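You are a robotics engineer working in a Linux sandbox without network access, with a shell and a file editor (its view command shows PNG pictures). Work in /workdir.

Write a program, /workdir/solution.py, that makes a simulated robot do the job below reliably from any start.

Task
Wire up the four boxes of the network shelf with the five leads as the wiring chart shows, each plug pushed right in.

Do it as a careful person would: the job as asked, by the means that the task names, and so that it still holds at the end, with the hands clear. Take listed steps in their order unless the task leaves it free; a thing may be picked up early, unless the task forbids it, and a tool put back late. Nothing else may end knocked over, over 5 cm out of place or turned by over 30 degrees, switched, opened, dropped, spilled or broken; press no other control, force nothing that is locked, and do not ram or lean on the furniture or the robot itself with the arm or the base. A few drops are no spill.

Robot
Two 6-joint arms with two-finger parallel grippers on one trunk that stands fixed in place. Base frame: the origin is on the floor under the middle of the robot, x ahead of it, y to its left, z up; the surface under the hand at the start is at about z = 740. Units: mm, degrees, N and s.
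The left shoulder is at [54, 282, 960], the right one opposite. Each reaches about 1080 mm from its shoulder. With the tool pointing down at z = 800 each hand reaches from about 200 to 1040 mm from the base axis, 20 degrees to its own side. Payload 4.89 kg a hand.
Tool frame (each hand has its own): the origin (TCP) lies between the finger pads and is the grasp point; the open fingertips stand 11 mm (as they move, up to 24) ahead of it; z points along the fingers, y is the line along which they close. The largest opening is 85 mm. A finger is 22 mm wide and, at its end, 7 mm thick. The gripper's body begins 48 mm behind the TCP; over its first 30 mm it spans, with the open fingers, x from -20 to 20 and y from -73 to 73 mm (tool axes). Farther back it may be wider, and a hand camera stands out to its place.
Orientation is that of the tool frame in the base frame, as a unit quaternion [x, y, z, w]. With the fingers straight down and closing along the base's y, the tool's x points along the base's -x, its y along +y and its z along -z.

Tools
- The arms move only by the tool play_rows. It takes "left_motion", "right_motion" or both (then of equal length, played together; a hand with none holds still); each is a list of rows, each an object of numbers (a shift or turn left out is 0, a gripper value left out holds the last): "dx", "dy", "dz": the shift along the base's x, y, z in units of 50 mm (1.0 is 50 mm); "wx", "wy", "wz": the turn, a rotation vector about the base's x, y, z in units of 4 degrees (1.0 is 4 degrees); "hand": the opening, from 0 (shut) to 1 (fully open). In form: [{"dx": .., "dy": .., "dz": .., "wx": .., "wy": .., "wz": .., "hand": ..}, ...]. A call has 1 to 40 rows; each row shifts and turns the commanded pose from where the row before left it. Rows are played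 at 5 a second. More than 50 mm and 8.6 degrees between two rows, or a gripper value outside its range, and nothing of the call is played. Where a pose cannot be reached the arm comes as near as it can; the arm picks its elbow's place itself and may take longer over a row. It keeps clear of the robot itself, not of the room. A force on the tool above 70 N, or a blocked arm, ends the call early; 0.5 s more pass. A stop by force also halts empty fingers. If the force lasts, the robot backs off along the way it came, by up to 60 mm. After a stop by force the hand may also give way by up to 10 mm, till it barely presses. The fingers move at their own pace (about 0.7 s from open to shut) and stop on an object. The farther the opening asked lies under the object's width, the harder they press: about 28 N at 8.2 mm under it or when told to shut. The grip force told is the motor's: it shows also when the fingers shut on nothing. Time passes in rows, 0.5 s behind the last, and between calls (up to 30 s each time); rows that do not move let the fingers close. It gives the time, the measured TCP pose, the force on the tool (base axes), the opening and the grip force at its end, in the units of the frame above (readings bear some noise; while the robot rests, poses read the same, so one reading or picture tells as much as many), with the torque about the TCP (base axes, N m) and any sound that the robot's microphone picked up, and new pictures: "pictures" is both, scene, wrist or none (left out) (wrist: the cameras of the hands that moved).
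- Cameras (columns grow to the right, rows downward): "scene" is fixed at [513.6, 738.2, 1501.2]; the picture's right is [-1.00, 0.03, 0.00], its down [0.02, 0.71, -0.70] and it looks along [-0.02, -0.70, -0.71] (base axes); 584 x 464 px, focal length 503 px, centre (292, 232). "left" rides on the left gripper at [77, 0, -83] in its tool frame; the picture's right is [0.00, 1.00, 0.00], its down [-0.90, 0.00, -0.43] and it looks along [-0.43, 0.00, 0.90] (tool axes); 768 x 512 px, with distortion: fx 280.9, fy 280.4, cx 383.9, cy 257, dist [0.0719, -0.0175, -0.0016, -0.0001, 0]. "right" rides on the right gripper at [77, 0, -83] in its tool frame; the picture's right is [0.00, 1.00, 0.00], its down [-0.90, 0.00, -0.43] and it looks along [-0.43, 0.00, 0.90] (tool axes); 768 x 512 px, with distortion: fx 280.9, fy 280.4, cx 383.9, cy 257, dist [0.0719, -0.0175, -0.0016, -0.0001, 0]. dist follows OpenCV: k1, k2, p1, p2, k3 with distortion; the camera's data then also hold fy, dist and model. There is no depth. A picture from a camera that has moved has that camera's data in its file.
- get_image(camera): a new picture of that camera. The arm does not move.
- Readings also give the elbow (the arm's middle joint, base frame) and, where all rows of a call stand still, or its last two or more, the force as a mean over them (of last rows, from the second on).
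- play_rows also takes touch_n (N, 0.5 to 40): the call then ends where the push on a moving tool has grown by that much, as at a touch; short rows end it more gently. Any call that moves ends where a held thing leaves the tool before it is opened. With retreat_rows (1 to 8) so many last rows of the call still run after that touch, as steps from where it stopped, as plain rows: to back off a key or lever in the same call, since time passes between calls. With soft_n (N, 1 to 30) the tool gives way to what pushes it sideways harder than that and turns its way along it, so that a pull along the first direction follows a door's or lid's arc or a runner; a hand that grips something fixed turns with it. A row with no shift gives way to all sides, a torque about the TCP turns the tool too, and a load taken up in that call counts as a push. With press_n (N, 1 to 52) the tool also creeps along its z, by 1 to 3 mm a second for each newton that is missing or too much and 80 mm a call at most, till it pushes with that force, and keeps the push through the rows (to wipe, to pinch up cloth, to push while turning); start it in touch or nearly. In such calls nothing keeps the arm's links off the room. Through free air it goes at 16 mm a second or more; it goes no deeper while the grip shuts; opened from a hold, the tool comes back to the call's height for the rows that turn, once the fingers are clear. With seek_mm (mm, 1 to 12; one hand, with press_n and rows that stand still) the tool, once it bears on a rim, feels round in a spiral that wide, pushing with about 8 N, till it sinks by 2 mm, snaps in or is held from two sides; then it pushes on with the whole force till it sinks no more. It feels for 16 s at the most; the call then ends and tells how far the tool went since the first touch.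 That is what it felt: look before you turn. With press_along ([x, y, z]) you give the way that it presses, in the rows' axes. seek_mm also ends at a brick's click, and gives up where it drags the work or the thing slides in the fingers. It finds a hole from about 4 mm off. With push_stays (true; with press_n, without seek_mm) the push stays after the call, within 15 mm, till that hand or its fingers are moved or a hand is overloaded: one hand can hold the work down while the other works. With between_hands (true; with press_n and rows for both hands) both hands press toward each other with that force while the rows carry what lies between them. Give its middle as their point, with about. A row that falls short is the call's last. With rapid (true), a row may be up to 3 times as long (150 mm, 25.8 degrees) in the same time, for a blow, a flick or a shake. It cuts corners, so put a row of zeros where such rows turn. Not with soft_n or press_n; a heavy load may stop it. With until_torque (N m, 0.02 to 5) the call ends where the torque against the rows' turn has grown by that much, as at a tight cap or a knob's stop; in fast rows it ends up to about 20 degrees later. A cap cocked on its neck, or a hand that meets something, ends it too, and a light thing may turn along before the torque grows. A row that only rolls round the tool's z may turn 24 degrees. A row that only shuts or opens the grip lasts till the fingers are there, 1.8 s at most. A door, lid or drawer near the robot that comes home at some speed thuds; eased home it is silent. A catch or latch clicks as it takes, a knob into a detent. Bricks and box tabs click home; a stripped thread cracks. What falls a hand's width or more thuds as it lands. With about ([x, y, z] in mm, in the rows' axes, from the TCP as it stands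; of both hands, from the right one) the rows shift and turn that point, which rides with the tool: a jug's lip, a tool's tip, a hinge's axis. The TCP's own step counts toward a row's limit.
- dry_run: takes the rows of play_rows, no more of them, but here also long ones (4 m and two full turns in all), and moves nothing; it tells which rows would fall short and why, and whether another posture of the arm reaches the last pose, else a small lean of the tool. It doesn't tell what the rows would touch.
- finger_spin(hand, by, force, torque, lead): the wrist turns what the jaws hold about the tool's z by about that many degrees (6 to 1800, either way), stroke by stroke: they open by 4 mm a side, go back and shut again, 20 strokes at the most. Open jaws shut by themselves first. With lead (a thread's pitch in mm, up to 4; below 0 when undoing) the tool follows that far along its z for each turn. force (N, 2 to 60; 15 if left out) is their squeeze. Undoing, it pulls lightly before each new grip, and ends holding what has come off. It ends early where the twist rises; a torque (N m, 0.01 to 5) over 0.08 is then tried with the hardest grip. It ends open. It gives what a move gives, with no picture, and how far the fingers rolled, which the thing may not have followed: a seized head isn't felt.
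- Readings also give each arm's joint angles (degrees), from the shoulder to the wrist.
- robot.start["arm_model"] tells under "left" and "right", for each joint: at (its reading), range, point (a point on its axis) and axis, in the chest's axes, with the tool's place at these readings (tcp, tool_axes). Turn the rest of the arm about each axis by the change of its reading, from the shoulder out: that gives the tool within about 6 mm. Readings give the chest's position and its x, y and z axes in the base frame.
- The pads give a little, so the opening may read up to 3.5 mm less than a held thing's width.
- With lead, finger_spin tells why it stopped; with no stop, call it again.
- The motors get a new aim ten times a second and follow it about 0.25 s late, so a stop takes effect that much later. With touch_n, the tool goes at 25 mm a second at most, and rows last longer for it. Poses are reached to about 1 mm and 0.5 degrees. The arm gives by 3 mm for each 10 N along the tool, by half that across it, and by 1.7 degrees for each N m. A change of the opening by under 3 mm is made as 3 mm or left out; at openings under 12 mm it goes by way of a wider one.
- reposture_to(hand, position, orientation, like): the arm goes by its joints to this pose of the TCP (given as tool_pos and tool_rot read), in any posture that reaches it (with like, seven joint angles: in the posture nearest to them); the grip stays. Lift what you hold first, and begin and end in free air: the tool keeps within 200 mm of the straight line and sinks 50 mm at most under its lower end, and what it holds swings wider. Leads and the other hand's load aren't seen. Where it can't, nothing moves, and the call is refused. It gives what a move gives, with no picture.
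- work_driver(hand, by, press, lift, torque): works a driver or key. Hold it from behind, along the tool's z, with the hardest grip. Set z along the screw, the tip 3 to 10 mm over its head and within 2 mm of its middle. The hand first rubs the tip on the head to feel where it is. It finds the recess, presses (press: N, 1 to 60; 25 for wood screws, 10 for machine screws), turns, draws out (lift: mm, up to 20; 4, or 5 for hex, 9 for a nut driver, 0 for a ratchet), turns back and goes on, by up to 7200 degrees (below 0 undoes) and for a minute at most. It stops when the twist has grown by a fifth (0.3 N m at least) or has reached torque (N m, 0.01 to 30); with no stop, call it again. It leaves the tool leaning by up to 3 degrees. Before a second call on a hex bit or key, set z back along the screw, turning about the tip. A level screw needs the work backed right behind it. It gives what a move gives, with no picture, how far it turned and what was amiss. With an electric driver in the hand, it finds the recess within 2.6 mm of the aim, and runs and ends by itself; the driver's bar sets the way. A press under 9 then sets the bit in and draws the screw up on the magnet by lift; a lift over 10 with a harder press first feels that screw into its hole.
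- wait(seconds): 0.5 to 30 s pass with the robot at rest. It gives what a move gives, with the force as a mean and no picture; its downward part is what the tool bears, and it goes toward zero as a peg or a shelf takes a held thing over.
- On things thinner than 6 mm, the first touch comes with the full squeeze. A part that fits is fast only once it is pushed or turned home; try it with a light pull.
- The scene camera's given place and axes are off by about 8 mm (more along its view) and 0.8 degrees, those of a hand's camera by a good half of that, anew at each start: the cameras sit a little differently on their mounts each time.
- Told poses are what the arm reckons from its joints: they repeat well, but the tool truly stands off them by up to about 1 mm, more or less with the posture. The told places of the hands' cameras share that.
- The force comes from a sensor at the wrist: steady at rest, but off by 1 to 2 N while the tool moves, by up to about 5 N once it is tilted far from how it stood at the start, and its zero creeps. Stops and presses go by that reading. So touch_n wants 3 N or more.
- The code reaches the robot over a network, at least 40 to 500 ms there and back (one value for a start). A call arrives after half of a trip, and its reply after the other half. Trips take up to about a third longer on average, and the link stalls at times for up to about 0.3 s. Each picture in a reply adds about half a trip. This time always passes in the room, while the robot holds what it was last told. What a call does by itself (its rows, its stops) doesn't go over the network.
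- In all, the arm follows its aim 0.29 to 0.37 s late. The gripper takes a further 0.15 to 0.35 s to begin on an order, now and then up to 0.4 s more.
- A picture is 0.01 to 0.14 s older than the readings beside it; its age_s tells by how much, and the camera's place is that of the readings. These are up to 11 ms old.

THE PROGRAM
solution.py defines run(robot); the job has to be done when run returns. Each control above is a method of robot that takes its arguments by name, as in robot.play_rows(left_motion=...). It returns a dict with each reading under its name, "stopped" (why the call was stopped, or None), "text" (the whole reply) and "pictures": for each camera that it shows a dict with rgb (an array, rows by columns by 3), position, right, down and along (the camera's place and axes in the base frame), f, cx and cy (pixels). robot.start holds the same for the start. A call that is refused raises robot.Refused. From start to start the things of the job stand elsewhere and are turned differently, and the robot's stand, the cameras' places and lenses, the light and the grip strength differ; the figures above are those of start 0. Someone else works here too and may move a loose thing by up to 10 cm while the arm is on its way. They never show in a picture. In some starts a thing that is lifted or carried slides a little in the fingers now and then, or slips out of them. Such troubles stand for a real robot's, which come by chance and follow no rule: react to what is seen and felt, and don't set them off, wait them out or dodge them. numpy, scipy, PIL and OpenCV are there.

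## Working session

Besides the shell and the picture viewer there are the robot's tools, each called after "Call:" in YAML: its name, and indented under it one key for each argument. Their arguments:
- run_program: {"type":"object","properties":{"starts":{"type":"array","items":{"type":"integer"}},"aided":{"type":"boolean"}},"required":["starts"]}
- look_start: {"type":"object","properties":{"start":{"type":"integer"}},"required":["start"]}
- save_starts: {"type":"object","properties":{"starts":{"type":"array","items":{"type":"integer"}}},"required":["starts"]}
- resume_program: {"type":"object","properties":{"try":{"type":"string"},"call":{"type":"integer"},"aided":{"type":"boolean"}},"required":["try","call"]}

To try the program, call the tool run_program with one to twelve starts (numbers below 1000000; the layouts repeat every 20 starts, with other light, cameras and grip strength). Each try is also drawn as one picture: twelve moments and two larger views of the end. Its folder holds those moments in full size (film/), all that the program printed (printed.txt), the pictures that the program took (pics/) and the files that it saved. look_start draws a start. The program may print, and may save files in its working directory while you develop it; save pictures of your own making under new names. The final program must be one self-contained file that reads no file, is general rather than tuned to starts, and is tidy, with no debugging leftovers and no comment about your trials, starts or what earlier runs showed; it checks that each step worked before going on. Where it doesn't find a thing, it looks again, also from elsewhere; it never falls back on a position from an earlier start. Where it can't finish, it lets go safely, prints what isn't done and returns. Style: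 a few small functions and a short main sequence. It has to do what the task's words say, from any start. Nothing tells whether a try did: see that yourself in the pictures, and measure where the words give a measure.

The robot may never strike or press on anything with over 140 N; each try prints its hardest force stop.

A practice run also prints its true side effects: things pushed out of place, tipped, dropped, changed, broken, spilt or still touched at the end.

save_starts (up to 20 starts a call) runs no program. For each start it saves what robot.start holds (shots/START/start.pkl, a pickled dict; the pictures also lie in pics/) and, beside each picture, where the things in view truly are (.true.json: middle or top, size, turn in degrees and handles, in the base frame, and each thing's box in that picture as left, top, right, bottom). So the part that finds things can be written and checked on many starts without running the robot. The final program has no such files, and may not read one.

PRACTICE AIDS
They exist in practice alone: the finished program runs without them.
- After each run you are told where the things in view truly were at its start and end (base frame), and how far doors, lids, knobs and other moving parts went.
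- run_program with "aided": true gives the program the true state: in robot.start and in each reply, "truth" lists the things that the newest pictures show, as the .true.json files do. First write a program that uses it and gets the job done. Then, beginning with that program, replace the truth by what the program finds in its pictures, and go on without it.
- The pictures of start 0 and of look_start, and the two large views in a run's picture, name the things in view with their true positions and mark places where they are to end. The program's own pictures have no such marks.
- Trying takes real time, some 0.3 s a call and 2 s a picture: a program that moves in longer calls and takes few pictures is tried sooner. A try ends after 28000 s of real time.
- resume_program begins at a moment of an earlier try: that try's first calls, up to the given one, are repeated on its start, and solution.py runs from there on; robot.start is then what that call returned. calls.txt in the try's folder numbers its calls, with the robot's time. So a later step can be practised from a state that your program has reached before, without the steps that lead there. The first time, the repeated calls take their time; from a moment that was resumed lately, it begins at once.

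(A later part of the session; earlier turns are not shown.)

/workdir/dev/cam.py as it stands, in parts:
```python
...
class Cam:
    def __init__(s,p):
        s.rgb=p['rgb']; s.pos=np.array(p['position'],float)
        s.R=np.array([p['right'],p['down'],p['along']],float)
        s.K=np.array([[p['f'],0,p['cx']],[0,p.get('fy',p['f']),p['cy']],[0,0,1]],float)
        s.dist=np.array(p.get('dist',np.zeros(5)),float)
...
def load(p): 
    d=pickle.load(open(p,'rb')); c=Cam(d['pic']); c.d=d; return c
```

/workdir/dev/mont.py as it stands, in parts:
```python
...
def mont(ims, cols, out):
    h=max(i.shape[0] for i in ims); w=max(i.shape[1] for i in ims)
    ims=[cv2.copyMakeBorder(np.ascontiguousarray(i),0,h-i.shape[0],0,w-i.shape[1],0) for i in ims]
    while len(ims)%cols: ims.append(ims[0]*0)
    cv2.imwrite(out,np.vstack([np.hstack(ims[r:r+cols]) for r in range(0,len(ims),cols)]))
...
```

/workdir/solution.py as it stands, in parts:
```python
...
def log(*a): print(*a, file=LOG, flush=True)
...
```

View /workdir/tmp/a.png

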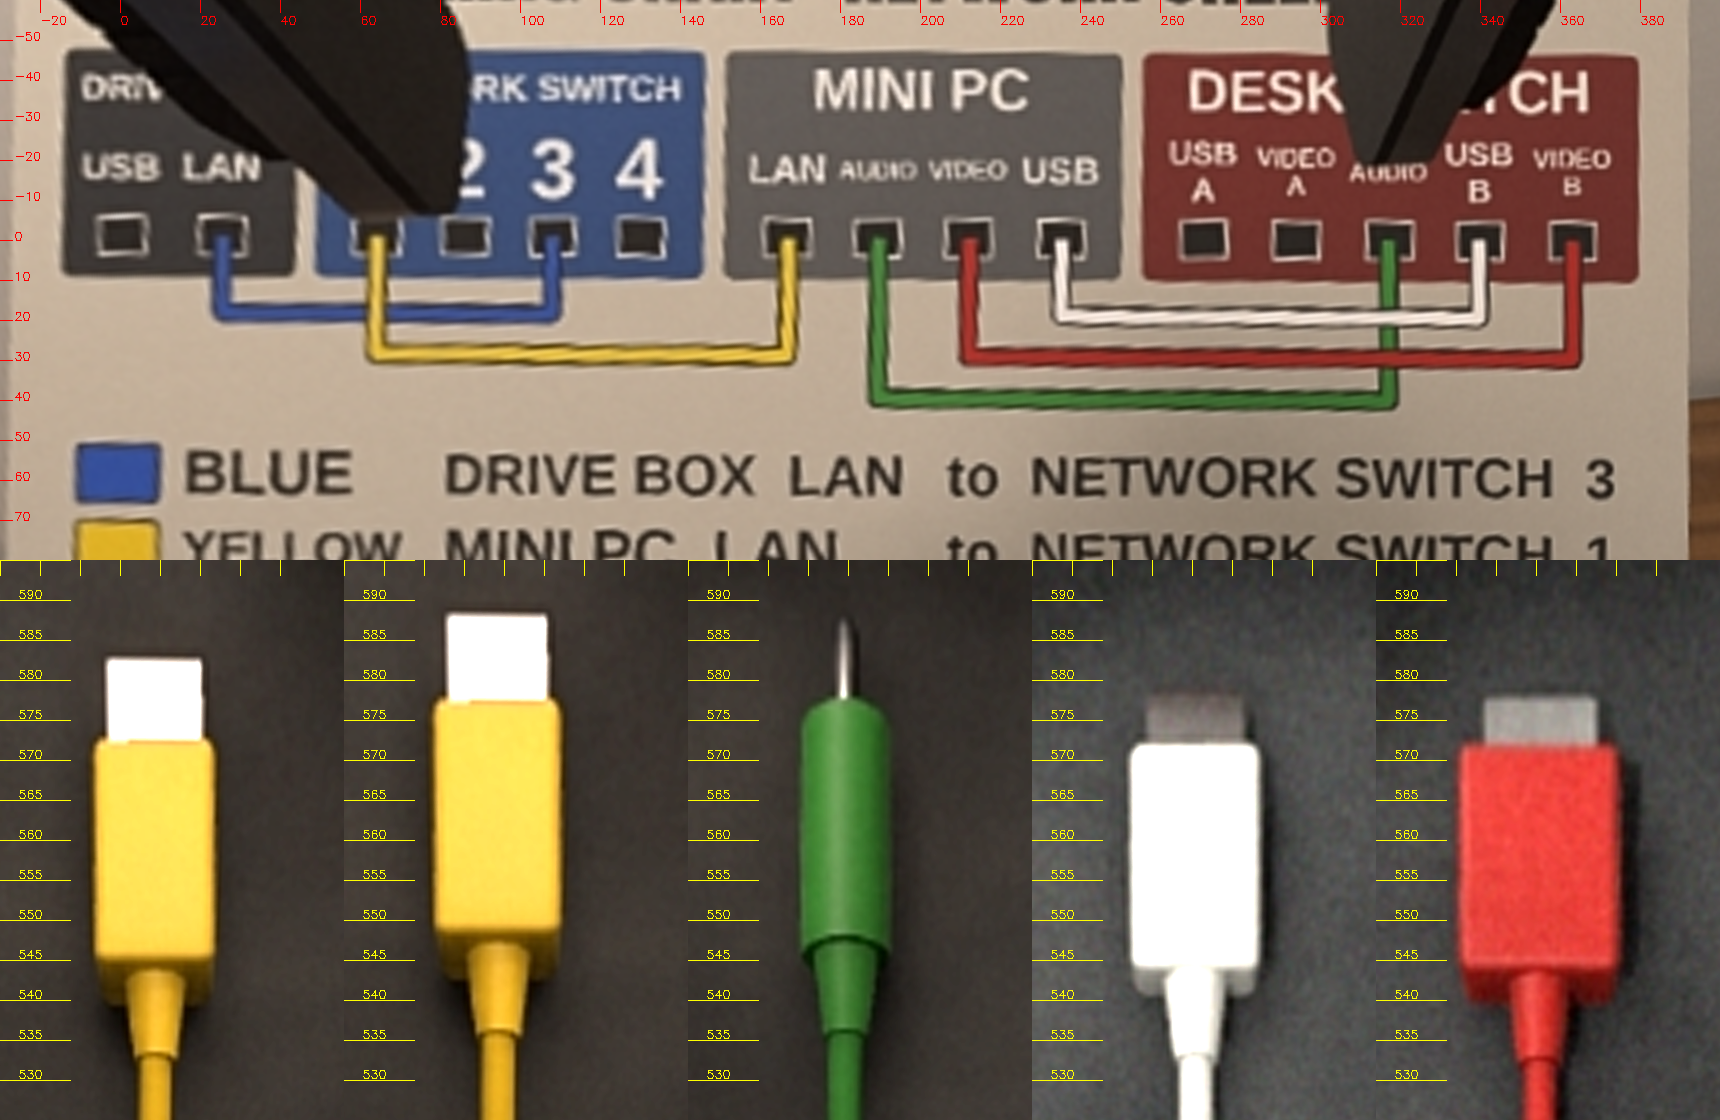

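```bash
cd /workdir; cat > dev/p1.py <<'EOF'
"""Wire up the four boxes of the network shelf with the five leads, as the wiring chart shows.

Poses are 4 x 4 matrices, in mm and degrees. The shelf frame lies in the middle of the boxes'
fronts at the height of the sockets: x into the boxes, y to the left, z up. A plug's frame lies
in the middle of its body: x toward its nose, y across its wide side.
"""
from collections import namedtuple

import cv2
import numpy as np
from numpy.linalg import inv, norm
from scipy.optimize import least_squares
from scipy.spatial.transform import Rotation

Kind = namedtuple("Kind", "width height nose nose_size rim")
LAN = Kind(15, 13, 12, (12, 8), (14.2, 10.2))
USB = Kind(16, 9, 8, (12, 4.5), (14.5, 6.6))
VIDEO = Kind(20, 11, 8, (14, 4.5), (16.4, 6.6))
AUDIO = Kind(11, 11, 13, (3.5, 3.5), (5.6, 5.6))
LEADS = {"blue": LAN, "yellow": LAN, "green": AUDIO, "red": VIDEO, "white": USB}
HALF_BODY = 14   # half the length of a plug's body
SLEEVE = 11      # length of the sleeve between the body and the cord

# y: the place on the shelf; chart_x: the place of its symbol in the chart's drawing
Socket = namedtuple("Socket", "name kind y chart_x")
SOCKETS = [
    Socket("DRIVE BOX USB", USB, 282, 0.3), Socket("DRIVE BOX LAN", LAN, 243, 25.5),
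    Socket("NETWORK SWITCH 1", LAN, 183, 64), Socket("NETWORK SWITCH 2", LAN, 149, 86),
    Socket("NETWORK SWITCH 3", LAN, 115, 108), Socket("NETWORK SWITCH 4", LAN, 81, 129.8),
    Socket("MINI PC LAN", LAN, 24, 166.6), Socket("MINI PC AUDIO", AUDIO, -11, 189.3),
    Socket("MINI PC VIDEO", VIDEO, -46, 212), Socket("MINI PC USB", USB, -82, 235),
    Socket("DESK SWITCH USB A", USB, -137, 270.7), Socket("DESK SWITCH VIDEO A", VIDEO, -173, 293.7),
    Socket("DESK SWITCH AUDIO", AUDIO, -209, 317), Socket("DESK SWITCH USB B", USB, -244, 339.8),
    Socket("DESK SWITCH VIDEO B", VIDEO, -280, 363),
]
BOXES = {"black": (217, 307, 64), "blue": (57, 207, 26), "grey": (-104, 48, 36), "red": (-303, -113, 28)}
BOX_DEPTH = 90   # BOXES: from y, to y and top in the shelf frame
PANELS = {"blue": (48.7, 146), "red": (255.5, 379.5)}   # their span in the chart's drawing
PANEL_TOP, PANEL_BOTTOM = -47, 9.7
MAT = -36.4      # height of the mat in the shelf frame
TABLE_Z, BOARD = 740, 8
TILT = 10        # the hand leans back by this much, to keep clear of the tall box
FINGER_REACH, FINGER_HALF = 24, 11
CAMERA_AT = np.array([77, 0, -83])


class GiveUp(Exception):
    """The job cannot be carried on."""


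# ---------------------------------------------------------------- geometry

def pose(x=0, y=0, z=0, yaw=0, pitch=0, roll=0):
    frame = np.eye(4)
    frame[:3, :3] = Rotation.from_euler("ZYX", [yaw, pitch, roll], degrees=True).as_matrix()
    frame[:3, 3] = x, y, z
    return frame


def values(frame):
    """The arguments of pose() that give this frame."""
    return np.r_[frame[:3, 3], Rotation.from_matrix(frame[:3, :3]).as_euler("ZYX", degrees=True)]


def apply(frame, points):
    return np.asarray(points, float) @ frame[:3, :3].T + frame[:3, 3]


def shifted(frame, x=0, y=0, z=0):
    return pose(x, y, z) @ frame


def hand_pose(x, y, z, tilt=0, yaw=0, roll=0):
    """A tool pose with the fingers down, pointing ahead by tilt."""
    return pose(x, y, z, yaw, 0, roll) @ pose(pitch=180 - tilt)


def eye_pose(x, y, z, tilt=0, yaw=0, roll=0):
    """The tool pose that brings the hand's camera to this point."""
    return hand_pose(x, y, z, tilt, yaw, roll) @ pose(*-CAMERA_AT)


def grid(xs, ys):
    return np.stack(np.meshgrid(xs, ys), -1).astype(float)


def level_grid(xs, ys, z):
    points = grid(xs, ys)
    return np.dstack([points, np.full(points.shape[:2], z)])


# ---------------------------------------------------------------- pictures

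class View:
    """A picture with its camera; mount is the camera's error on the hand (shift and turn)."""

    def __init__(self, picture, mount=np.zeros(6)):
        self.picture = picture
        self.rgb = picture["rgb"]
        told = np.array([picture["right"], picture["down"], picture["along"]], float)
        self.position = picture["position"] + mount[:3] @ told
        self.axes = Rotation.from_rotvec(mount[3:], degrees=True).as_matrix() @ told
        # OpenCV counts pixels from their middles.
        self.matrix = np.array([[picture["f"], 0, picture["cx"] - 0.5],
                                [0, picture.get("fy", picture["f"]), picture["cy"] - 0.5], [0, 0, 1]])
        self.dist = np.array(picture.get("dist", np.zeros(5)), float)

    def project(self, points):
        """Pixels of base-frame points; those far out of the field land outside the picture."""
        local = (np.asarray(points, float) - self.position) @ self.axes.T
        depth = np.maximum(local[..., 2], np.hypot(local[..., 0], local[..., 1]) / 1.9 + 1e-6)
        x, y = local[..., 0] / depth, local[..., 1] / depth
        k1, k2, p1, p2, k3 = self.dist
        r2 = x * x + y * y
        gain = 1 + r2 * (k1 + r2 * (k2 + r2 * k3))
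        bent = np.stack([x * gain + 2 * p1 * x * y + p2 * (r2 + 2 * x * x),
                         y * gain + 2 * p2 * x * y + p1 * (r2 + 2 * y * y)], -1)
        return bent * self.matrix.diagonal()[:2] + self.matrix[:2, 2]

    def flatten(self, pixels):
        """Pixels freed of the lens, as points on the plane one unit before the camera."""
        return cv2.undistortPoints(np.reshape(pixels, (-1, 1, 2)).astype(float), self.matrix, self.dist)[:, 0]

    def rays(self, pixels):
        flat = self.flatten(pixels)
        return np.c_[flat, np.ones(len(flat))] @ self.axes

    def sees(self, points, margin=0):
        pixels = self.project(points)
        return np.all((pixels > margin) & (pixels < np.array(self.rgb.shape[1::-1]) - margin), -1)

    def sample(self, image, points, how=cv2.INTER_LINEAR):
        """The values of an image of this view at a 2-D grid of base-frame points."""
        return cv2.remap(image, self.project(points).astype(np.float32), None, how)


def ramp(value, low, high):
    return np.clip((value - low) / (high - low), 0, 1).astype(np.float32)


def colour_maps(rgb, grey):
    """How surely each pixel has each lead's colour; grey is the look of a neutral background."""
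    r, g, b = np.moveaxis(rgb * (np.mean(grey) / np.asarray(grey)), -1, 0)
    top, low = np.maximum(np.maximum(r, g), b), np.minimum(np.minimum(r, g), b)
    scale = top + 0.4 * np.mean(grey)
    return {"red": ramp((r - np.maximum(g, b)) / scale, 0.28, 0.46),
            "green": ramp((g - np.maximum(r, b)) / scale, 0.10, 0.28),
            "blue": ramp((b - np.maximum(r, g)) / scale, 0.12, 0.30),
            "yellow": ramp((np.minimum(r, g) - b) / scale, 0.28, 0.46),
            "white": ramp(low / np.mean(grey), 1.5, 2.3) * ramp(low / (top + 1), 0.6, 0.75)}


def peak(scores):
    """The best score and its place (column, row), to a fraction of a pixel; 0 at the border."""
    _, best, _, (col, row) = cv2.minMaxLoc(scores)
    if not (0 < col < scores.shape[1] - 1 and 0 < row < scores.shape[0] - 1):
        return 0.0, np.array([col, row], float)
    near = np.array([scores[row, col - 1:col + 2], scores[row - 1:row + 2, col]])
    return best, [col, row] + 0.5 * (near[:, 0] - near[:, 2]) / (near @ [1, -2, 1] - 1e-9)


# ---------------------------------------------------------------- the shelf

def rough_shelf(view):
    """The shelf's pose to a centimetre or two, from its blue and its red box; None if not in view."""
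    cell, height = 5, TABLE_Z + BOARD - MAT
    xs, ys = np.arange(300, 1100, cell), np.arange(-700, 700, cell)
    maps = colour_maps(view.rgb.astype(np.float32), np.full(3, 40.0))
    local = level_grid(np.arange(-70, 71, cell), np.arange(-360, 361, cell), 0)
    best, found = 0.55, None
    for yaw in range(-30, 31, 2):
        points = apply(pose(yaw=-yaw), local)
        score = 0
        for colour in PANELS:
            low, high, top = BOXES[colour]
            seen = view.sample(maps[colour], level_grid(xs, ys, height + top))
            spanned = (points[..., 1] > low) & (points[..., 1] < high)
            inside = spanned & (points[..., 0] > -30) & (points[..., 0] < 10)
            around = (abs(points[..., 1] - (low + high) / 2) < (high - low) / 2 + 30) & ~inside
            around &= (points[..., 0] > -60) & (points[..., 0] < 10)
            kernel = (inside / inside.sum() - around / around.sum()).astype(np.float32)
            score = score + cv2.filter2D(seen, -1, kernel, borderType=cv2.BORDER_CONSTANT) / 2
        _, value, _, (col, row) = cv2.minMaxLoc(score)
        if value > best:
            best, found = value, pose(xs[col], ys[row], height, yaw)
    return found


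def edges(image, scale):
    return cv2.GaussianBlur(image, (0, 0), 0.35 * scale) - cv2.GaussianBlur(image, (0, 0), scale)


def rim_pattern(kind, scale):
    """How the light rim round a dark socket looks, at scale pixels a mm."""
    half = np.array(kind.rim) / 2
    spots = grid(*[np.arange(-round((h + 2.5) * scale), round((h + 2.5) * scale) + 1) / scale for h in half])
    outside = norm(spots, axis=-1) - half[0] if kind == AUDIO else (abs(spots) - half).max(-1)
    return edges((np.exp(-outside ** 2 / 0.32) - 0.3 * ramp(-outside, -0.5, 0.5)).astype(np.float32), scale)


def rim_scores(view, shelf, socket, reach, scale):
    """How well a socket's rim matches at each shift along y and z, up to reach mm either way."""
    pattern = rim_pattern(socket.kind, scale)
    spots = grid(*[np.arange(-(n // 2) - reach * scale, n // 2 + reach * scale + 1) / scale
                   for n in pattern.shape[::-1]])
    points = apply(shelf, np.dstack([np.zeros(spots.shape[:2]), spots + [socket.y, 0]]))
    patch = cv2.cvtColor(view.sample(view.rgb, points, cv2.INTER_CUBIC), cv2.COLOR_RGB2GRAY)
    return cv2.matchTemplate(edges(np.log(patch.astype(np.float32) + 15), scale), pattern, cv2.TM_CCOEFF_NORMED)


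def match_row(view, shelf, reach):
    """Shift the shelf in the plane of its front so that its sockets match; gives score and pose."""
    scale = 2
    seen = [s for s in SOCKETS if view.sees(apply(shelf, [0, s.y, 0]), 25)]
    if not seen:
        return 0.0, shelf
    score, place = peak(sum(np.maximum(rim_scores(view, shelf, s, reach, scale), 0) ** 2 for s in seen))
    return score, shelf @ pose(0, *(place / scale - reach))


def search_row(view, shelf):
    """Turn a rough pose of the shelf into one that matches its sockets in this view."""
    middle = apply(inv(shelf), view.position)[1]
    for depths, yaws, reach in ((range(-24, 25, 6), range(-6, 7, 3), 24), (range(-4, 5, 2), (-1.5, 0, 1.5), 6)):
        shelf = max((match_row(view, shelf @ pose(depth, middle, 0, yaw) @ pose(y=-middle), reach)
                     for depth in depths for yaw in yaws), key=lambda match: match[0])[1]
    return shelf


def find_sockets(view, shelf, reach):
    """The free sockets that show clearly, each with the pixel of its middle."""
    scale, found = 4, []
    shelf = match_row(view, shelf, reach)[1]
    for socket in SOCKETS:
        if view.sees(apply(shelf, [0, socket.y, 0]), 25):
            score, place = peak(rim_scores(view, shelf, socket, 2, scale))
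            if score > 0.55:
                found.append((socket, view.project(apply(shelf, [0, *(place / scale - 2 + [socket.y, 0])]))))
    return found


def fit_shelf(pictures, shelf, mount, spread):
    """Fit the shelf's pose and the camera's mount (free by spread) to the sockets in the pictures.

    Gives both, and for each picture the number of sockets that agree with them.
    """
    start = np.r_[values(shelf)[:4], mount]
    leeway = np.r_[30, 30, 30, 10, np.repeat([5, 0.5], 3) * spread]
    fitted = start
    for reach in (12, 4):
        marks = [find_sockets(View(p, fitted[4:]), pose(*fitted[:4]), reach) for p in pictures]

        def misses(v):
            views = [View(p, v[4:]) for p in pictures]
            return [(view.project(apply(pose(*v[:4]), [[0, s.y, 0] for s, _ in found])) - [px for _, px in found])
                    if found else np.zeros((0, 2)) for view, found in zip(views, marks)]

        fitted = least_squares(lambda v: np.r_[np.concatenate(misses(v)).ravel(), 0.3 * (v - start) / leeway],
                               fitted, loss="soft_l1", f_scale=0.5, x_scale=np.minimum(leeway, 1)).x
    return pose(*fitted[:4]), fitted[4:], [int((norm(m, axis=1) < 1.2).sum()) for m in misses(fitted)]


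# ---------------------------------------------------------------- the chart

def panel_corners(view, colour_map):
    """For each large patch of a colour, its corners in the chart's order, as flattened pixels."""
    solid = cv2.morphologyEx((colour_map > 0.3).astype(np.uint8), cv2.MORPH_CLOSE, np.ones((3, 3)))
    for outline in cv2.findContours(solid, cv2.RETR_EXTERNAL, cv2.CHAIN_APPROX_NONE)[0]:
        patch = cv2.drawContours(np.zeros_like(solid), [outline], 0, 1, -1)
        rows, cols = np.nonzero(cv2.morphologyEx(patch, cv2.MORPH_OPEN, np.ones((7, 7))))
        if len(rows) > 600:
            flat = view.flatten(np.c_[cols, rows])
            # The hand's camera shows things upside down.
            yield flat[np.argmax(flat @ [[1, -1, -1, 1], [1, 1, -1, -1]], axis=0)]


def read_chart(view):
    """Which colour of lead the chart draws to each socket; None unless the reading is whole."""
    rgb = view.rgb.astype(np.float32)
    maps = colour_maps(rgb, np.full(3, 40.0))
    drawn = np.array([[[a, PANEL_TOP], [b, PANEL_TOP], [b, PANEL_BOTTOM], [a, PANEL_BOTTOM]]
                      for a, b in PANELS.values()]).reshape(-1, 2)
    reds = list(panel_corners(view, maps["red"]))
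    for seen in (np.r_[blue, red] for blue in panel_corners(view, maps["blue"]) for red in reds):
        warp = cv2.findHomography(drawn, seen)[0]
        if warp is None or norm(cv2.perspectiveTransform(seen[None], inv(warp))[0] - drawn, axis=1).max() > 5:
            continue

        def look_at(xs, ys):
            flat = cv2.perspectiveTransform(grid(xs, ys), warp)
            return view.sample(rgb, np.dstack([flat, np.ones(flat.shape[:2])]) @ view.axes + view.position)

        wiring = {}
        for socket in SOCKETS:
            paper = np.median(look_at(socket.chart_x + np.arange(-10, 10), np.arange(12, 46)), axis=(0, 1))
            wires = colour_maps(look_at(socket.chart_x + np.arange(-3, 3.1, 0.5), np.arange(1, 15)), paper * 0.42)
            share = {colour: wire.mean(0).max() for colour, wire in wires.items()}
            colour = max(share, key=share.get)
            if share[colour] > 0.72:
                wiring[socket] = colour
        if sorted(wiring.values()) == sorted(2 * list(LEADS)) and all(LEADS[c] == s.kind for s, c in wiring.items()):
            return wiring
    return None
EOF
python3 -c "
import sys,time; sys.path.insert(0,'dev')
from p1 import *
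import pickle
np.set_printoptions(precision=2,suppress=True,linewidth=200)
for run in ['003_start0','003_start5','003_start14']:
  for side in ['left','right']:
    P=[pickle.load(open(f'runs/{run}/{side}{i}.pkl','rb'))['pic'] for i in range(14)]
    k,p=pickle.load(open(f'tmp/{run}_{side}.pkl','rb'))
    t=time.time(); sh=search_row(View(P[0]),pose(p[0]+12,p[1]-10,784,p[3]+3)); t1=time.time()-t
    print(run,side,'search',values(sh)[:4],round(t1,1))
    for sub in [range(14),[0,5,6,7,8,10,13],[0,5,6,7,8,10],[0,11,12,7,8,13]]:
        t=time.time(); s,m,n=fit_shelf([P[i] for i in sub],sh,np.zeros(6),1); print('  ',values(s)[:4],m,n,round(time.time()-t,1))
"
```

```text
003_start0 left search [619.51  33.96 783.95  -0.07] 1.2
   [622.64  30.36 784.46  -0.02] [-3.45  1.19  3.09  0.22  0.12 -0.43] [10, 6, 9, 10, 10, 12, 8, 8, 13, 8, 8, 6, 10, 10] 0.8
   [622.62  30.28 784.46  -0.07] [-3.29  1.23  3.12  0.22  0.16 -0.46] [10, 13, 8, 8, 13, 8, 10] 0.4
   [622.61  30.29 784.47  -0.07] [-3.26  1.23  3.11  0.22  0.17 -0.46] [10, 12, 8, 8, 13, 8] 0.4
   [622.5   30.44 784.43  -0.08] [-3.06  1.13  3.05  0.22  0.18 -0.46] [10, 6, 10, 8, 13, 10] 0.4
003_start0 right search [621.56  31.52 780.5    0.04] 1.3
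   [621.1   29.41 785.54  -0.02] [-1.94  2.72 -4.11  0.44  0.16 -0.23] [10, 7, 9, 11, 10, 7, 9, 13, 8, 7, 6, 6, 10, 11] 0.7
   [621.14  29.34 785.65   0.  ] [-1.99  2.79 -4.08  0.44  0.14 -0.22] [10, 7, 9, 13, 8, 6, 11] 0.4
   [621.23  29.31 785.61  -0.01] [-1.96  2.8  -4.03  0.44  0.16 -0.23] [10, 7, 9, 13, 8, 6] 0.3
   [620.81  29.46 785.56   0.04] [-1.98  2.69 -4.31  0.42  0.11 -0.2 ] [10, 6, 10, 13, 8, 11] 0.3
003_start5 left search [775.08  27.07 786.69   0.97] 1.2
   [770.15  28.66 784.83   0.87] [-0.11 -2.04 -1.33 -0.23 -0.41  0.25] [1, 6, 8, 9, 10, 7, 5, 8, 10, 8, 7, 6, 7, 10] 0.7
   [770.2   28.6  784.8    0.86] [-0.12 -1.99 -1.31 -0.25 -0.41  0.26] [1, 7, 5, 8, 10, 7, 10] 0.4
   [770.2   28.59 784.77   0.85] [-0.09 -2.   -1.28 -0.24 -0.4   0.24] [1, 7, 5, 8, 10, 7] 0.4
   [770.09  28.66 784.86   0.82] [-0.   -1.88 -1.33 -0.28 -0.37  0.24] [1, 6, 7, 8, 10, 10] 0.3
003_start5 right search [774.13  30.69 782.01   1.  ] 1.0
   [768.38  30.7  785.7    0.84] [-0.   -0.37 -8.53  0.33  0.11 -0.24] [3, 7, 9, 11, 10, 5, 6, 7, 6, 6, 7, 6, 6, 10] 0.7
   [768.45  30.73 785.84   0.81] [ 0.18 -0.19 -8.65  0.31  0.16 -0.28] [3, 5, 6, 7, 7, 7, 10] 0.4
   [768.8   30.85 785.89   0.71] [ 0.35 -0.03 -8.67  0.29  0.18 -0.35] [3, 5, 6, 7, 7, 7] 0.3
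   [768.22  30.39 785.77   0.98] [-0.6  -0.56 -8.57  0.42  0.02 -0.18] [3, 6, 6, 8, 7, 10] 0.3
003_start14 left search [574.43  27.22 785.83  -0.16] 0.9
   [571.63  30.02 784.08  -0.08] [ 2.57 -2.22 -0.6  -0.14  0.05 -0.07] [8, 6, 9, 10, 10, 11, 8, 8, 13, 9, 7, 5, 10, 10] 0.7
   [571.42  29.98 783.96  -0.18] [ 2.77 -2.27 -0.61 -0.15  0.12 -0.13] [8, 11, 8, 8, 13, 7, 10] 0.4
   [571.42  29.98 783.95  -0.18] [ 2.78 -2.29 -0.6  -0.15  0.13 -0.13] [8, 11, 8, 8, 13, 7] 0.3
   [571.53  29.97 784.05  -0.15] [ 2.75 -2.09 -0.52 -0.17  0.11 -0.11] [8, 5, 10, 8, 13, 10] 0.3
003_start14 right search [577.88  27.93 788.92  -0.08] 0.9
   [571.35  29.29 785.27  -0.07] [ 0.62 -3.82 -3.9  -0.49 -0.13  0.11] [11, 7, 9, 11, 10, 11, 9, 13, 9, 7, 6, 6, 12, 11] 0.7
   [571.7   29.31 785.27  -0.2 ] [ 1.01 -3.82 -3.87 -0.48 -0.01  0.04] [11, 12, 9, 13, 9, 7, 11] 0.4
   [571.79  29.31 785.26  -0.21] [ 1.05 -3.76 -3.86 -0.48  0.01  0.03] [11, 12, 9, 13, 9, 7] 0.3
   [571.27  29.13 785.26  -0.1 ] [ 0.53 -3.87 -4.09 -0.49 -0.11  0.1 ] [11, 6, 12, 13, 9, 11] 0.3
```

```bash
cd /workdir; cat > dev/p2.py <<'EOF'


# ---------------------------------------------------------------- the plugs

Plug = namedtuple("Plug", "colour pose match")


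def ring(x, width, height, is_round):
    if is_round:
        turn = np.arange(10) * np.pi / 5
        return np.c_[np.full(10, x), width / 2 * np.cos(turn), height / 2 * np.sin(turn)]
    return np.array([[x, a * (width / 2 - cut), b * (height / 2 - 0.7 + cut)]
                     for a in (1, -1) for b in (1, -1) for cut in (0, 0.7)])


def plug_parts(kind):
    """The corners of a plug's convex parts: body, sleeve, start of the cord and nose."""
    size, is_round, tail = (kind.width, kind.height), kind == AUDIO, -HALF_BODY - SLEEVE
    return [np.r_[ring(HALF_BODY - 0.2, *size, is_round), ring(0.2 - HALF_BODY, *size, is_round)],
            np.r_[ring(-HALF_BODY, 7.4, 7.4, True), ring(tail, 5.4, 5.4, True)],
            np.r_[ring(tail, 4, 4, True), ring(tail - 8, 4, 4, True)],
            np.r_[ring(HALF_BODY, *kind.nose_size, is_round), ring(HALF_BODY + kind.nose, *kind.nose_size, is_round)]]


def outside(view, corners, pixels):
    """How far pixels lie outside the outline of a convex part (below 0 within it)."""
    hull = cv2.convexHull(view.project(corners).astype(np.float32), returnPoints=False)[:, 0]
    hull = view.project(corners[hull])
    sides = np.roll(hull, -1, 0) - hull
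    normals = sides[:, ::-1] * [1, -1] / (norm(sides, axis=1, keepdims=True) + 1e-9)
    return (pixels @ normals.T - (hull * normals).sum(1)).max(1)


class Scene:
    """A view of the mat, sorted into the leads' colours."""

    def __init__(self, view, shelf):
        self.view, self.shelf = view, shelf
        points = apply(shelf, level_grid(np.arange(-220, -20, 4), np.arange(-330, 331, 4), MAT))
        shown = view.sees(points, 2) & (view.project(points)[..., 1] < view.picture["cy"])
        grey = np.median(view.sample(view.rgb, points)[shown], 0) if shown.any() else np.full(3, 50.0)
        self.maps = colour_maps(cv2.GaussianBlur(view.rgb.astype(np.float32), (0, 0), 0.5), np.maximum(grey, 10))

    def before_box(self, pixels, colour):
        """Which pixels have a box behind them that may look like a lead of this colour."""
        local = inv(self.shelf)
        eye, rays = apply(local, self.view.position), self.view.rays(pixels) @ local[:3, :3].T
        hits = eye + rays * ((MAT - eye[2]) / np.minimum(rays[:, 2], -1e-3))[:, None]
        if colour not in PANELS:
            return np.zeros(len(pixels), bool)
        at_front = eye[1] - eye[0] * rays[:, 1] / np.maximum(rays[:, 0], 1e-3)
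        return (hits[:, 0] > -2) & (at_front > BOXES[colour][0] - 25) & (at_front < BOXES[colour][1] + 25)

    def patch(self, colour, frame, margin):
        """Pixels round a plug at this pose, their share of its colour, and the trust in each."""
        view, parts = self.view, plug_parts(LEADS[colour])
        corners = apply(frame, np.r_[parts[0], parts[1]])
        margin = margin * view.matrix[0, 0] / norm(frame[:3, 3] - view.position)
        spots = view.project(corners)
        low = np.maximum(spots.min(0) - margin, 0).astype(int)
        high = np.minimum(spots.max(0) + margin + 1, view.rgb.shape[1::-1]).astype(int)
        pixels = grid(np.arange(low[0], high[0]), np.arange(low[1], high[1])).reshape(-1, 2)
        pixels = pixels[outside(view, corners, pixels) < margin]
        if not len(pixels):
            return pixels, np.zeros(0), np.zeros(0)
        cols, rows = pixels.T.astype(int)
        others = np.max([m[rows, cols] for c, m in self.maps.items() if c != colour], axis=0)
        own = self.maps[colour][rows, cols]
        trust = np.where(self.before_box(pixels, colour), 0, 1 - others * (1 - own))
        if colour == "white":   # the metal nose may shine white
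            trust *= outside(view, apply(frame, parts[3]), pixels) > 1
        return pixels, own, trust

    def drawn(self, colour, frame, pixels):
        """How much of each pixel a plug at this pose would cover."""
        gaps = [outside(self.view, apply(frame, part), pixels) for part in plug_parts(LEADS[colour])[:3]]
        return np.clip(0.6 - np.min(gaps, axis=0) / 2, 0, 1)

    def match(self, colour, frame):
        """How well the picture shows a plug at this pose: the overlap of outlines, from 0 to 1."""
        pixels, own, trust = self.patch(colour, frame, 4)
        drawn = self.drawn(colour, frame, pixels)
        return (trust * np.minimum(own, drawn)).sum() / max((trust * np.maximum(own, drawn)).sum(), 0.3 * drawn.sum(), 1)

    def fit(self, colour, frame, leeway):
        """Fit a plug's outline; leeway tells how far each value of pose() is expected to be off."""
        leeway = np.array(leeway, float)
        free = leeway > 0
        change = np.zeros(6)

        def moved(amounts):
            change[free] = amounts * leeway[free]
            return frame @ pose(*change)

        amounts = np.zeros(free.sum())
        for margin in (7, 4):
            pixels, own, trust = self.patch(colour, moved(amounts), margin)
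            amounts = least_squares(
                lambda a: np.r_[trust * (self.drawn(colour, moved(a), pixels) - own), 1.5 * a], amounts + 1e-9,
                diff_step=None, jac="2-point", max_nfev=25, ftol=1e-3).x
        return Plug(colour, moved(amounts), self.match(colour, moved(amounts)))

    def fit_lying(self, colour, spot):
        """The plug that lies on the mat at about this place (x, y in the shelf frame)."""
        kind = LEADS[colour]
        guesses = [self.shelf @ pose(*spot, MAT + kind.height / 2, yaw) for yaw in range(0, 360, 20)]
        guesses.sort(key=lambda guess: -self.match(colour, guess))
        ahead = guesses[0]
        fits = [self.fit(colour, guess, (8, 8, 0, 25, 0, 0)) for guess in (ahead, ahead @ pose(yaw=180))]
        flat = max(fits, key=lambda plug: plug.match)
        if kind != AUDIO:
            upright = self.fit(colour, flat.pose @ pose(z=(kind.width - kind.height) / 2, roll=90), (8, 0, 8, 0, 25, 0))
            if upright.match > flat.match + 0.02:
                return upright
        return flat

    def spots(self, colour, xs, ys):
        """Places on the mat where this colour is thicker than a cord, the likeliest first."""
        points = apply(self.shelf, level_grid(xs, ys, MAT + LEADS[colour].height / 2))
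        own, every = (cv2.GaussianBlur(self.view.sample(m, points), (0, 0), 4)
                      for m in (self.maps[colour], np.max(list(self.maps.values()), axis=0)))
        thick = cv2.GaussianBlur(own + 0.6 * (every - own), (0, 0), 2) * (own > 0.35)
        rows, cols = np.nonzero((thick == cv2.dilate(thick, np.ones((21, 21)))) & (thick > 0.5))
        return [(xs[cols[i]], ys[rows[i]]) for i in np.argsort(-thick[rows, cols])]

    def loose_plugs(self, colour, xs=np.arange(-300, -8), ys=np.arange(-440, 440)):
        """The plugs of a colour that lie within these bounds of the shelf frame, the clearest first."""
        found = []
        for spot in self.spots(colour, xs, ys)[:5]:
            plug = self.fit_lying(colour, spot)
            if plug.match > 0.6 and all(norm((plug.pose - p.pose)[:3, 3]) > 10 for p in found):
                found.append(plug)
        return sorted(found, key=lambda plug: -plug.match)
EOF
cat > dev/viz.py <<'EOF'
import cv2, numpy as np, json
def loadpic(path):
    d=json.load(open(path[:-4]+'.json')); d={k:(np.array(v) if isinstance(v,list) else v) for k,v in d.items()}
    d['rgb']=cv2.imread(path)[:,:,::-1].copy(); return d
def draw(S,view,plugs,scale=1,text=True):
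    im=cv2.resize(view.rgb[:,:,::-1],None,fx=scale,fy=scale,interpolation=cv2.INTER_CUBIC)
    im=np.ascontiguousarray(im[::-1,::-1]); H,W=im.shape[:2]
    f=lambda px: np.array([W-1,H-1])-((px+.5)*scale-.5)
    for p in plugs:
        for part in S.plug_parts(S.LEADS[p.colour]):
            h=cv2.convexHull(f(view.project(S.apply(p.pose,part))).astype(np.float32))
            cv2.polylines(im,[(h*16).astype(np.int32)],True,(255,0,255),1,cv2.LINE_AA,4)
        if text: cv2.putText(im,f'{p.match:.2f}',tuple((f(view.project(p.pose[:3,3]))+[10,30]).astype(int)),0,.45,(255,255,0))
    return im
EOF
cat dev/p1.py dev/p2.py > dev/S.py; python3 -c "
import sys,time; sys.path.insert(0,'dev')
from S import *
import S,pickle,viz,mont
np.set_printoptions(precision=1,suppress=True,linewidth=200)
ML=np.array([-3.45,1.19,3.09,.22,.12,-.43]); MR=np.array([-1.94,2.72,-4.11,.44,.16,-.23])
SL=pose(622.64,30.36,784.46); SR=pose(621.1,29.41,785.54)
ims=[]
for n,m,sh in [('004_start0/end',ML,SL),('005_start0/end',MR,SR),('002_start0/up',ML,SL),('002_start0/p3',MR,SR)]:
    v=View(pickle.load(open(f'runs/{n}.pkl','rb'))['pic'],m); t=time.time(); sc=Scene(v,sh)
    P=[p for c in LEADS for p in sc.loose_plugs(c)]
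    print(n,time.time()-t)
    for p in P: print('  ',p.colour,values(p.pose),round(p.match,2))
    ims.append(viz.draw(S,v,P))
mont.mont(ims,2,'tmp/a.png')
v=View(pickle.load(open(f'runs/002_start0/f4.pkl','rb'))['pic'],MR); print(values(rough_shelf(v)))
"
```

```text
004_start0/end 1.0056581497192383
   blue [560.6 134.4 754.6   0.    0.    0. ] 0.93
   blue [559.6 206.4 754.6  -0.    0.    0. ] 0.89
   yellow [565.6 334.4 754.6  60.    0.    0. ] 0.83
   green [568.6  -5.6 753.6  20.    0.    0. ] 0.69
   green [ 613.6   -3.6  753.6 -180.     0.     0. ] 0.65
   white [560.6 -76.6 752.6  -0.    0.    0. ] 0.71
   white [ 560.6 -149.6  752.6   -0.     0.     0. ] 0.68
005_start0/end 1.2197849750518799
   blue [557.1 207.4 755.6   0.    0.    0. ] 0.91
   blue [557.1 135.4 755.6   0.    0.    0. ] 0.9
   yellow [562.1 276.4 755.6   0.    0.    0. ] 0.74
   green [ 612.1 -188.6  754.6   -0.     0.     0. ] 0.7
   green [563.1  60.4 754.6  40.    0.    0. ] 0.67
   white [ 561.1 -146.6  753.6   -0.     0.     0. ] 0.82
002_start0/up 0.9725964069366455
   blue [559.6 205.4 754.6  -0.    0.    0. ] 0.91
   blue [558.6 133.4 754.6  -0.    0.    0. ] 0.91
   yellow [557.6 346.4 754.6  -0.    0.    0. ] 0.88
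   yellow [558.6 273.4 754.6  -0.    0.    0. ] 0.87
   green [558.6  65.4 753.6  -0.    0.    0. ] 0.91
002_start0/p3 0.9427032470703125
   green [558.1  -5.6 754.6   0.    0.    0. ] 0.94
   red [ 558.1 -287.6  754.6   -0.     0.     0. ] 0.91
   red [ 556.1 -215.6  754.6   -0.     0.     0. ] 0.81
   white [ 558.1 -146.6  753.6   -0.     0.     0. ] 0.88
   white [558.1 -71.6 753.6   0.    0.    0. ] 0.69Traceback (most recent call last):
  File "<string>", line 16, in <module>
    v=View(pickle.load(open(f'runs/002_start0/f4.pkl','rb'))['pic'],MR); print(values(rough_shelf(v)))
                                                                               ~~~~~~^^^^^^^^^^^^^^^^
  File "/workdir/dev/S.py", line 62, in values
    return np.r_[frame[:3, 3], Rotation.from_matrix(frame[:3, :3]).as_euler("ZYX", degrees=True)]
                 ~~~~~^^^^^^^
TypeError: 'NoneType' object is not subscriptable
```

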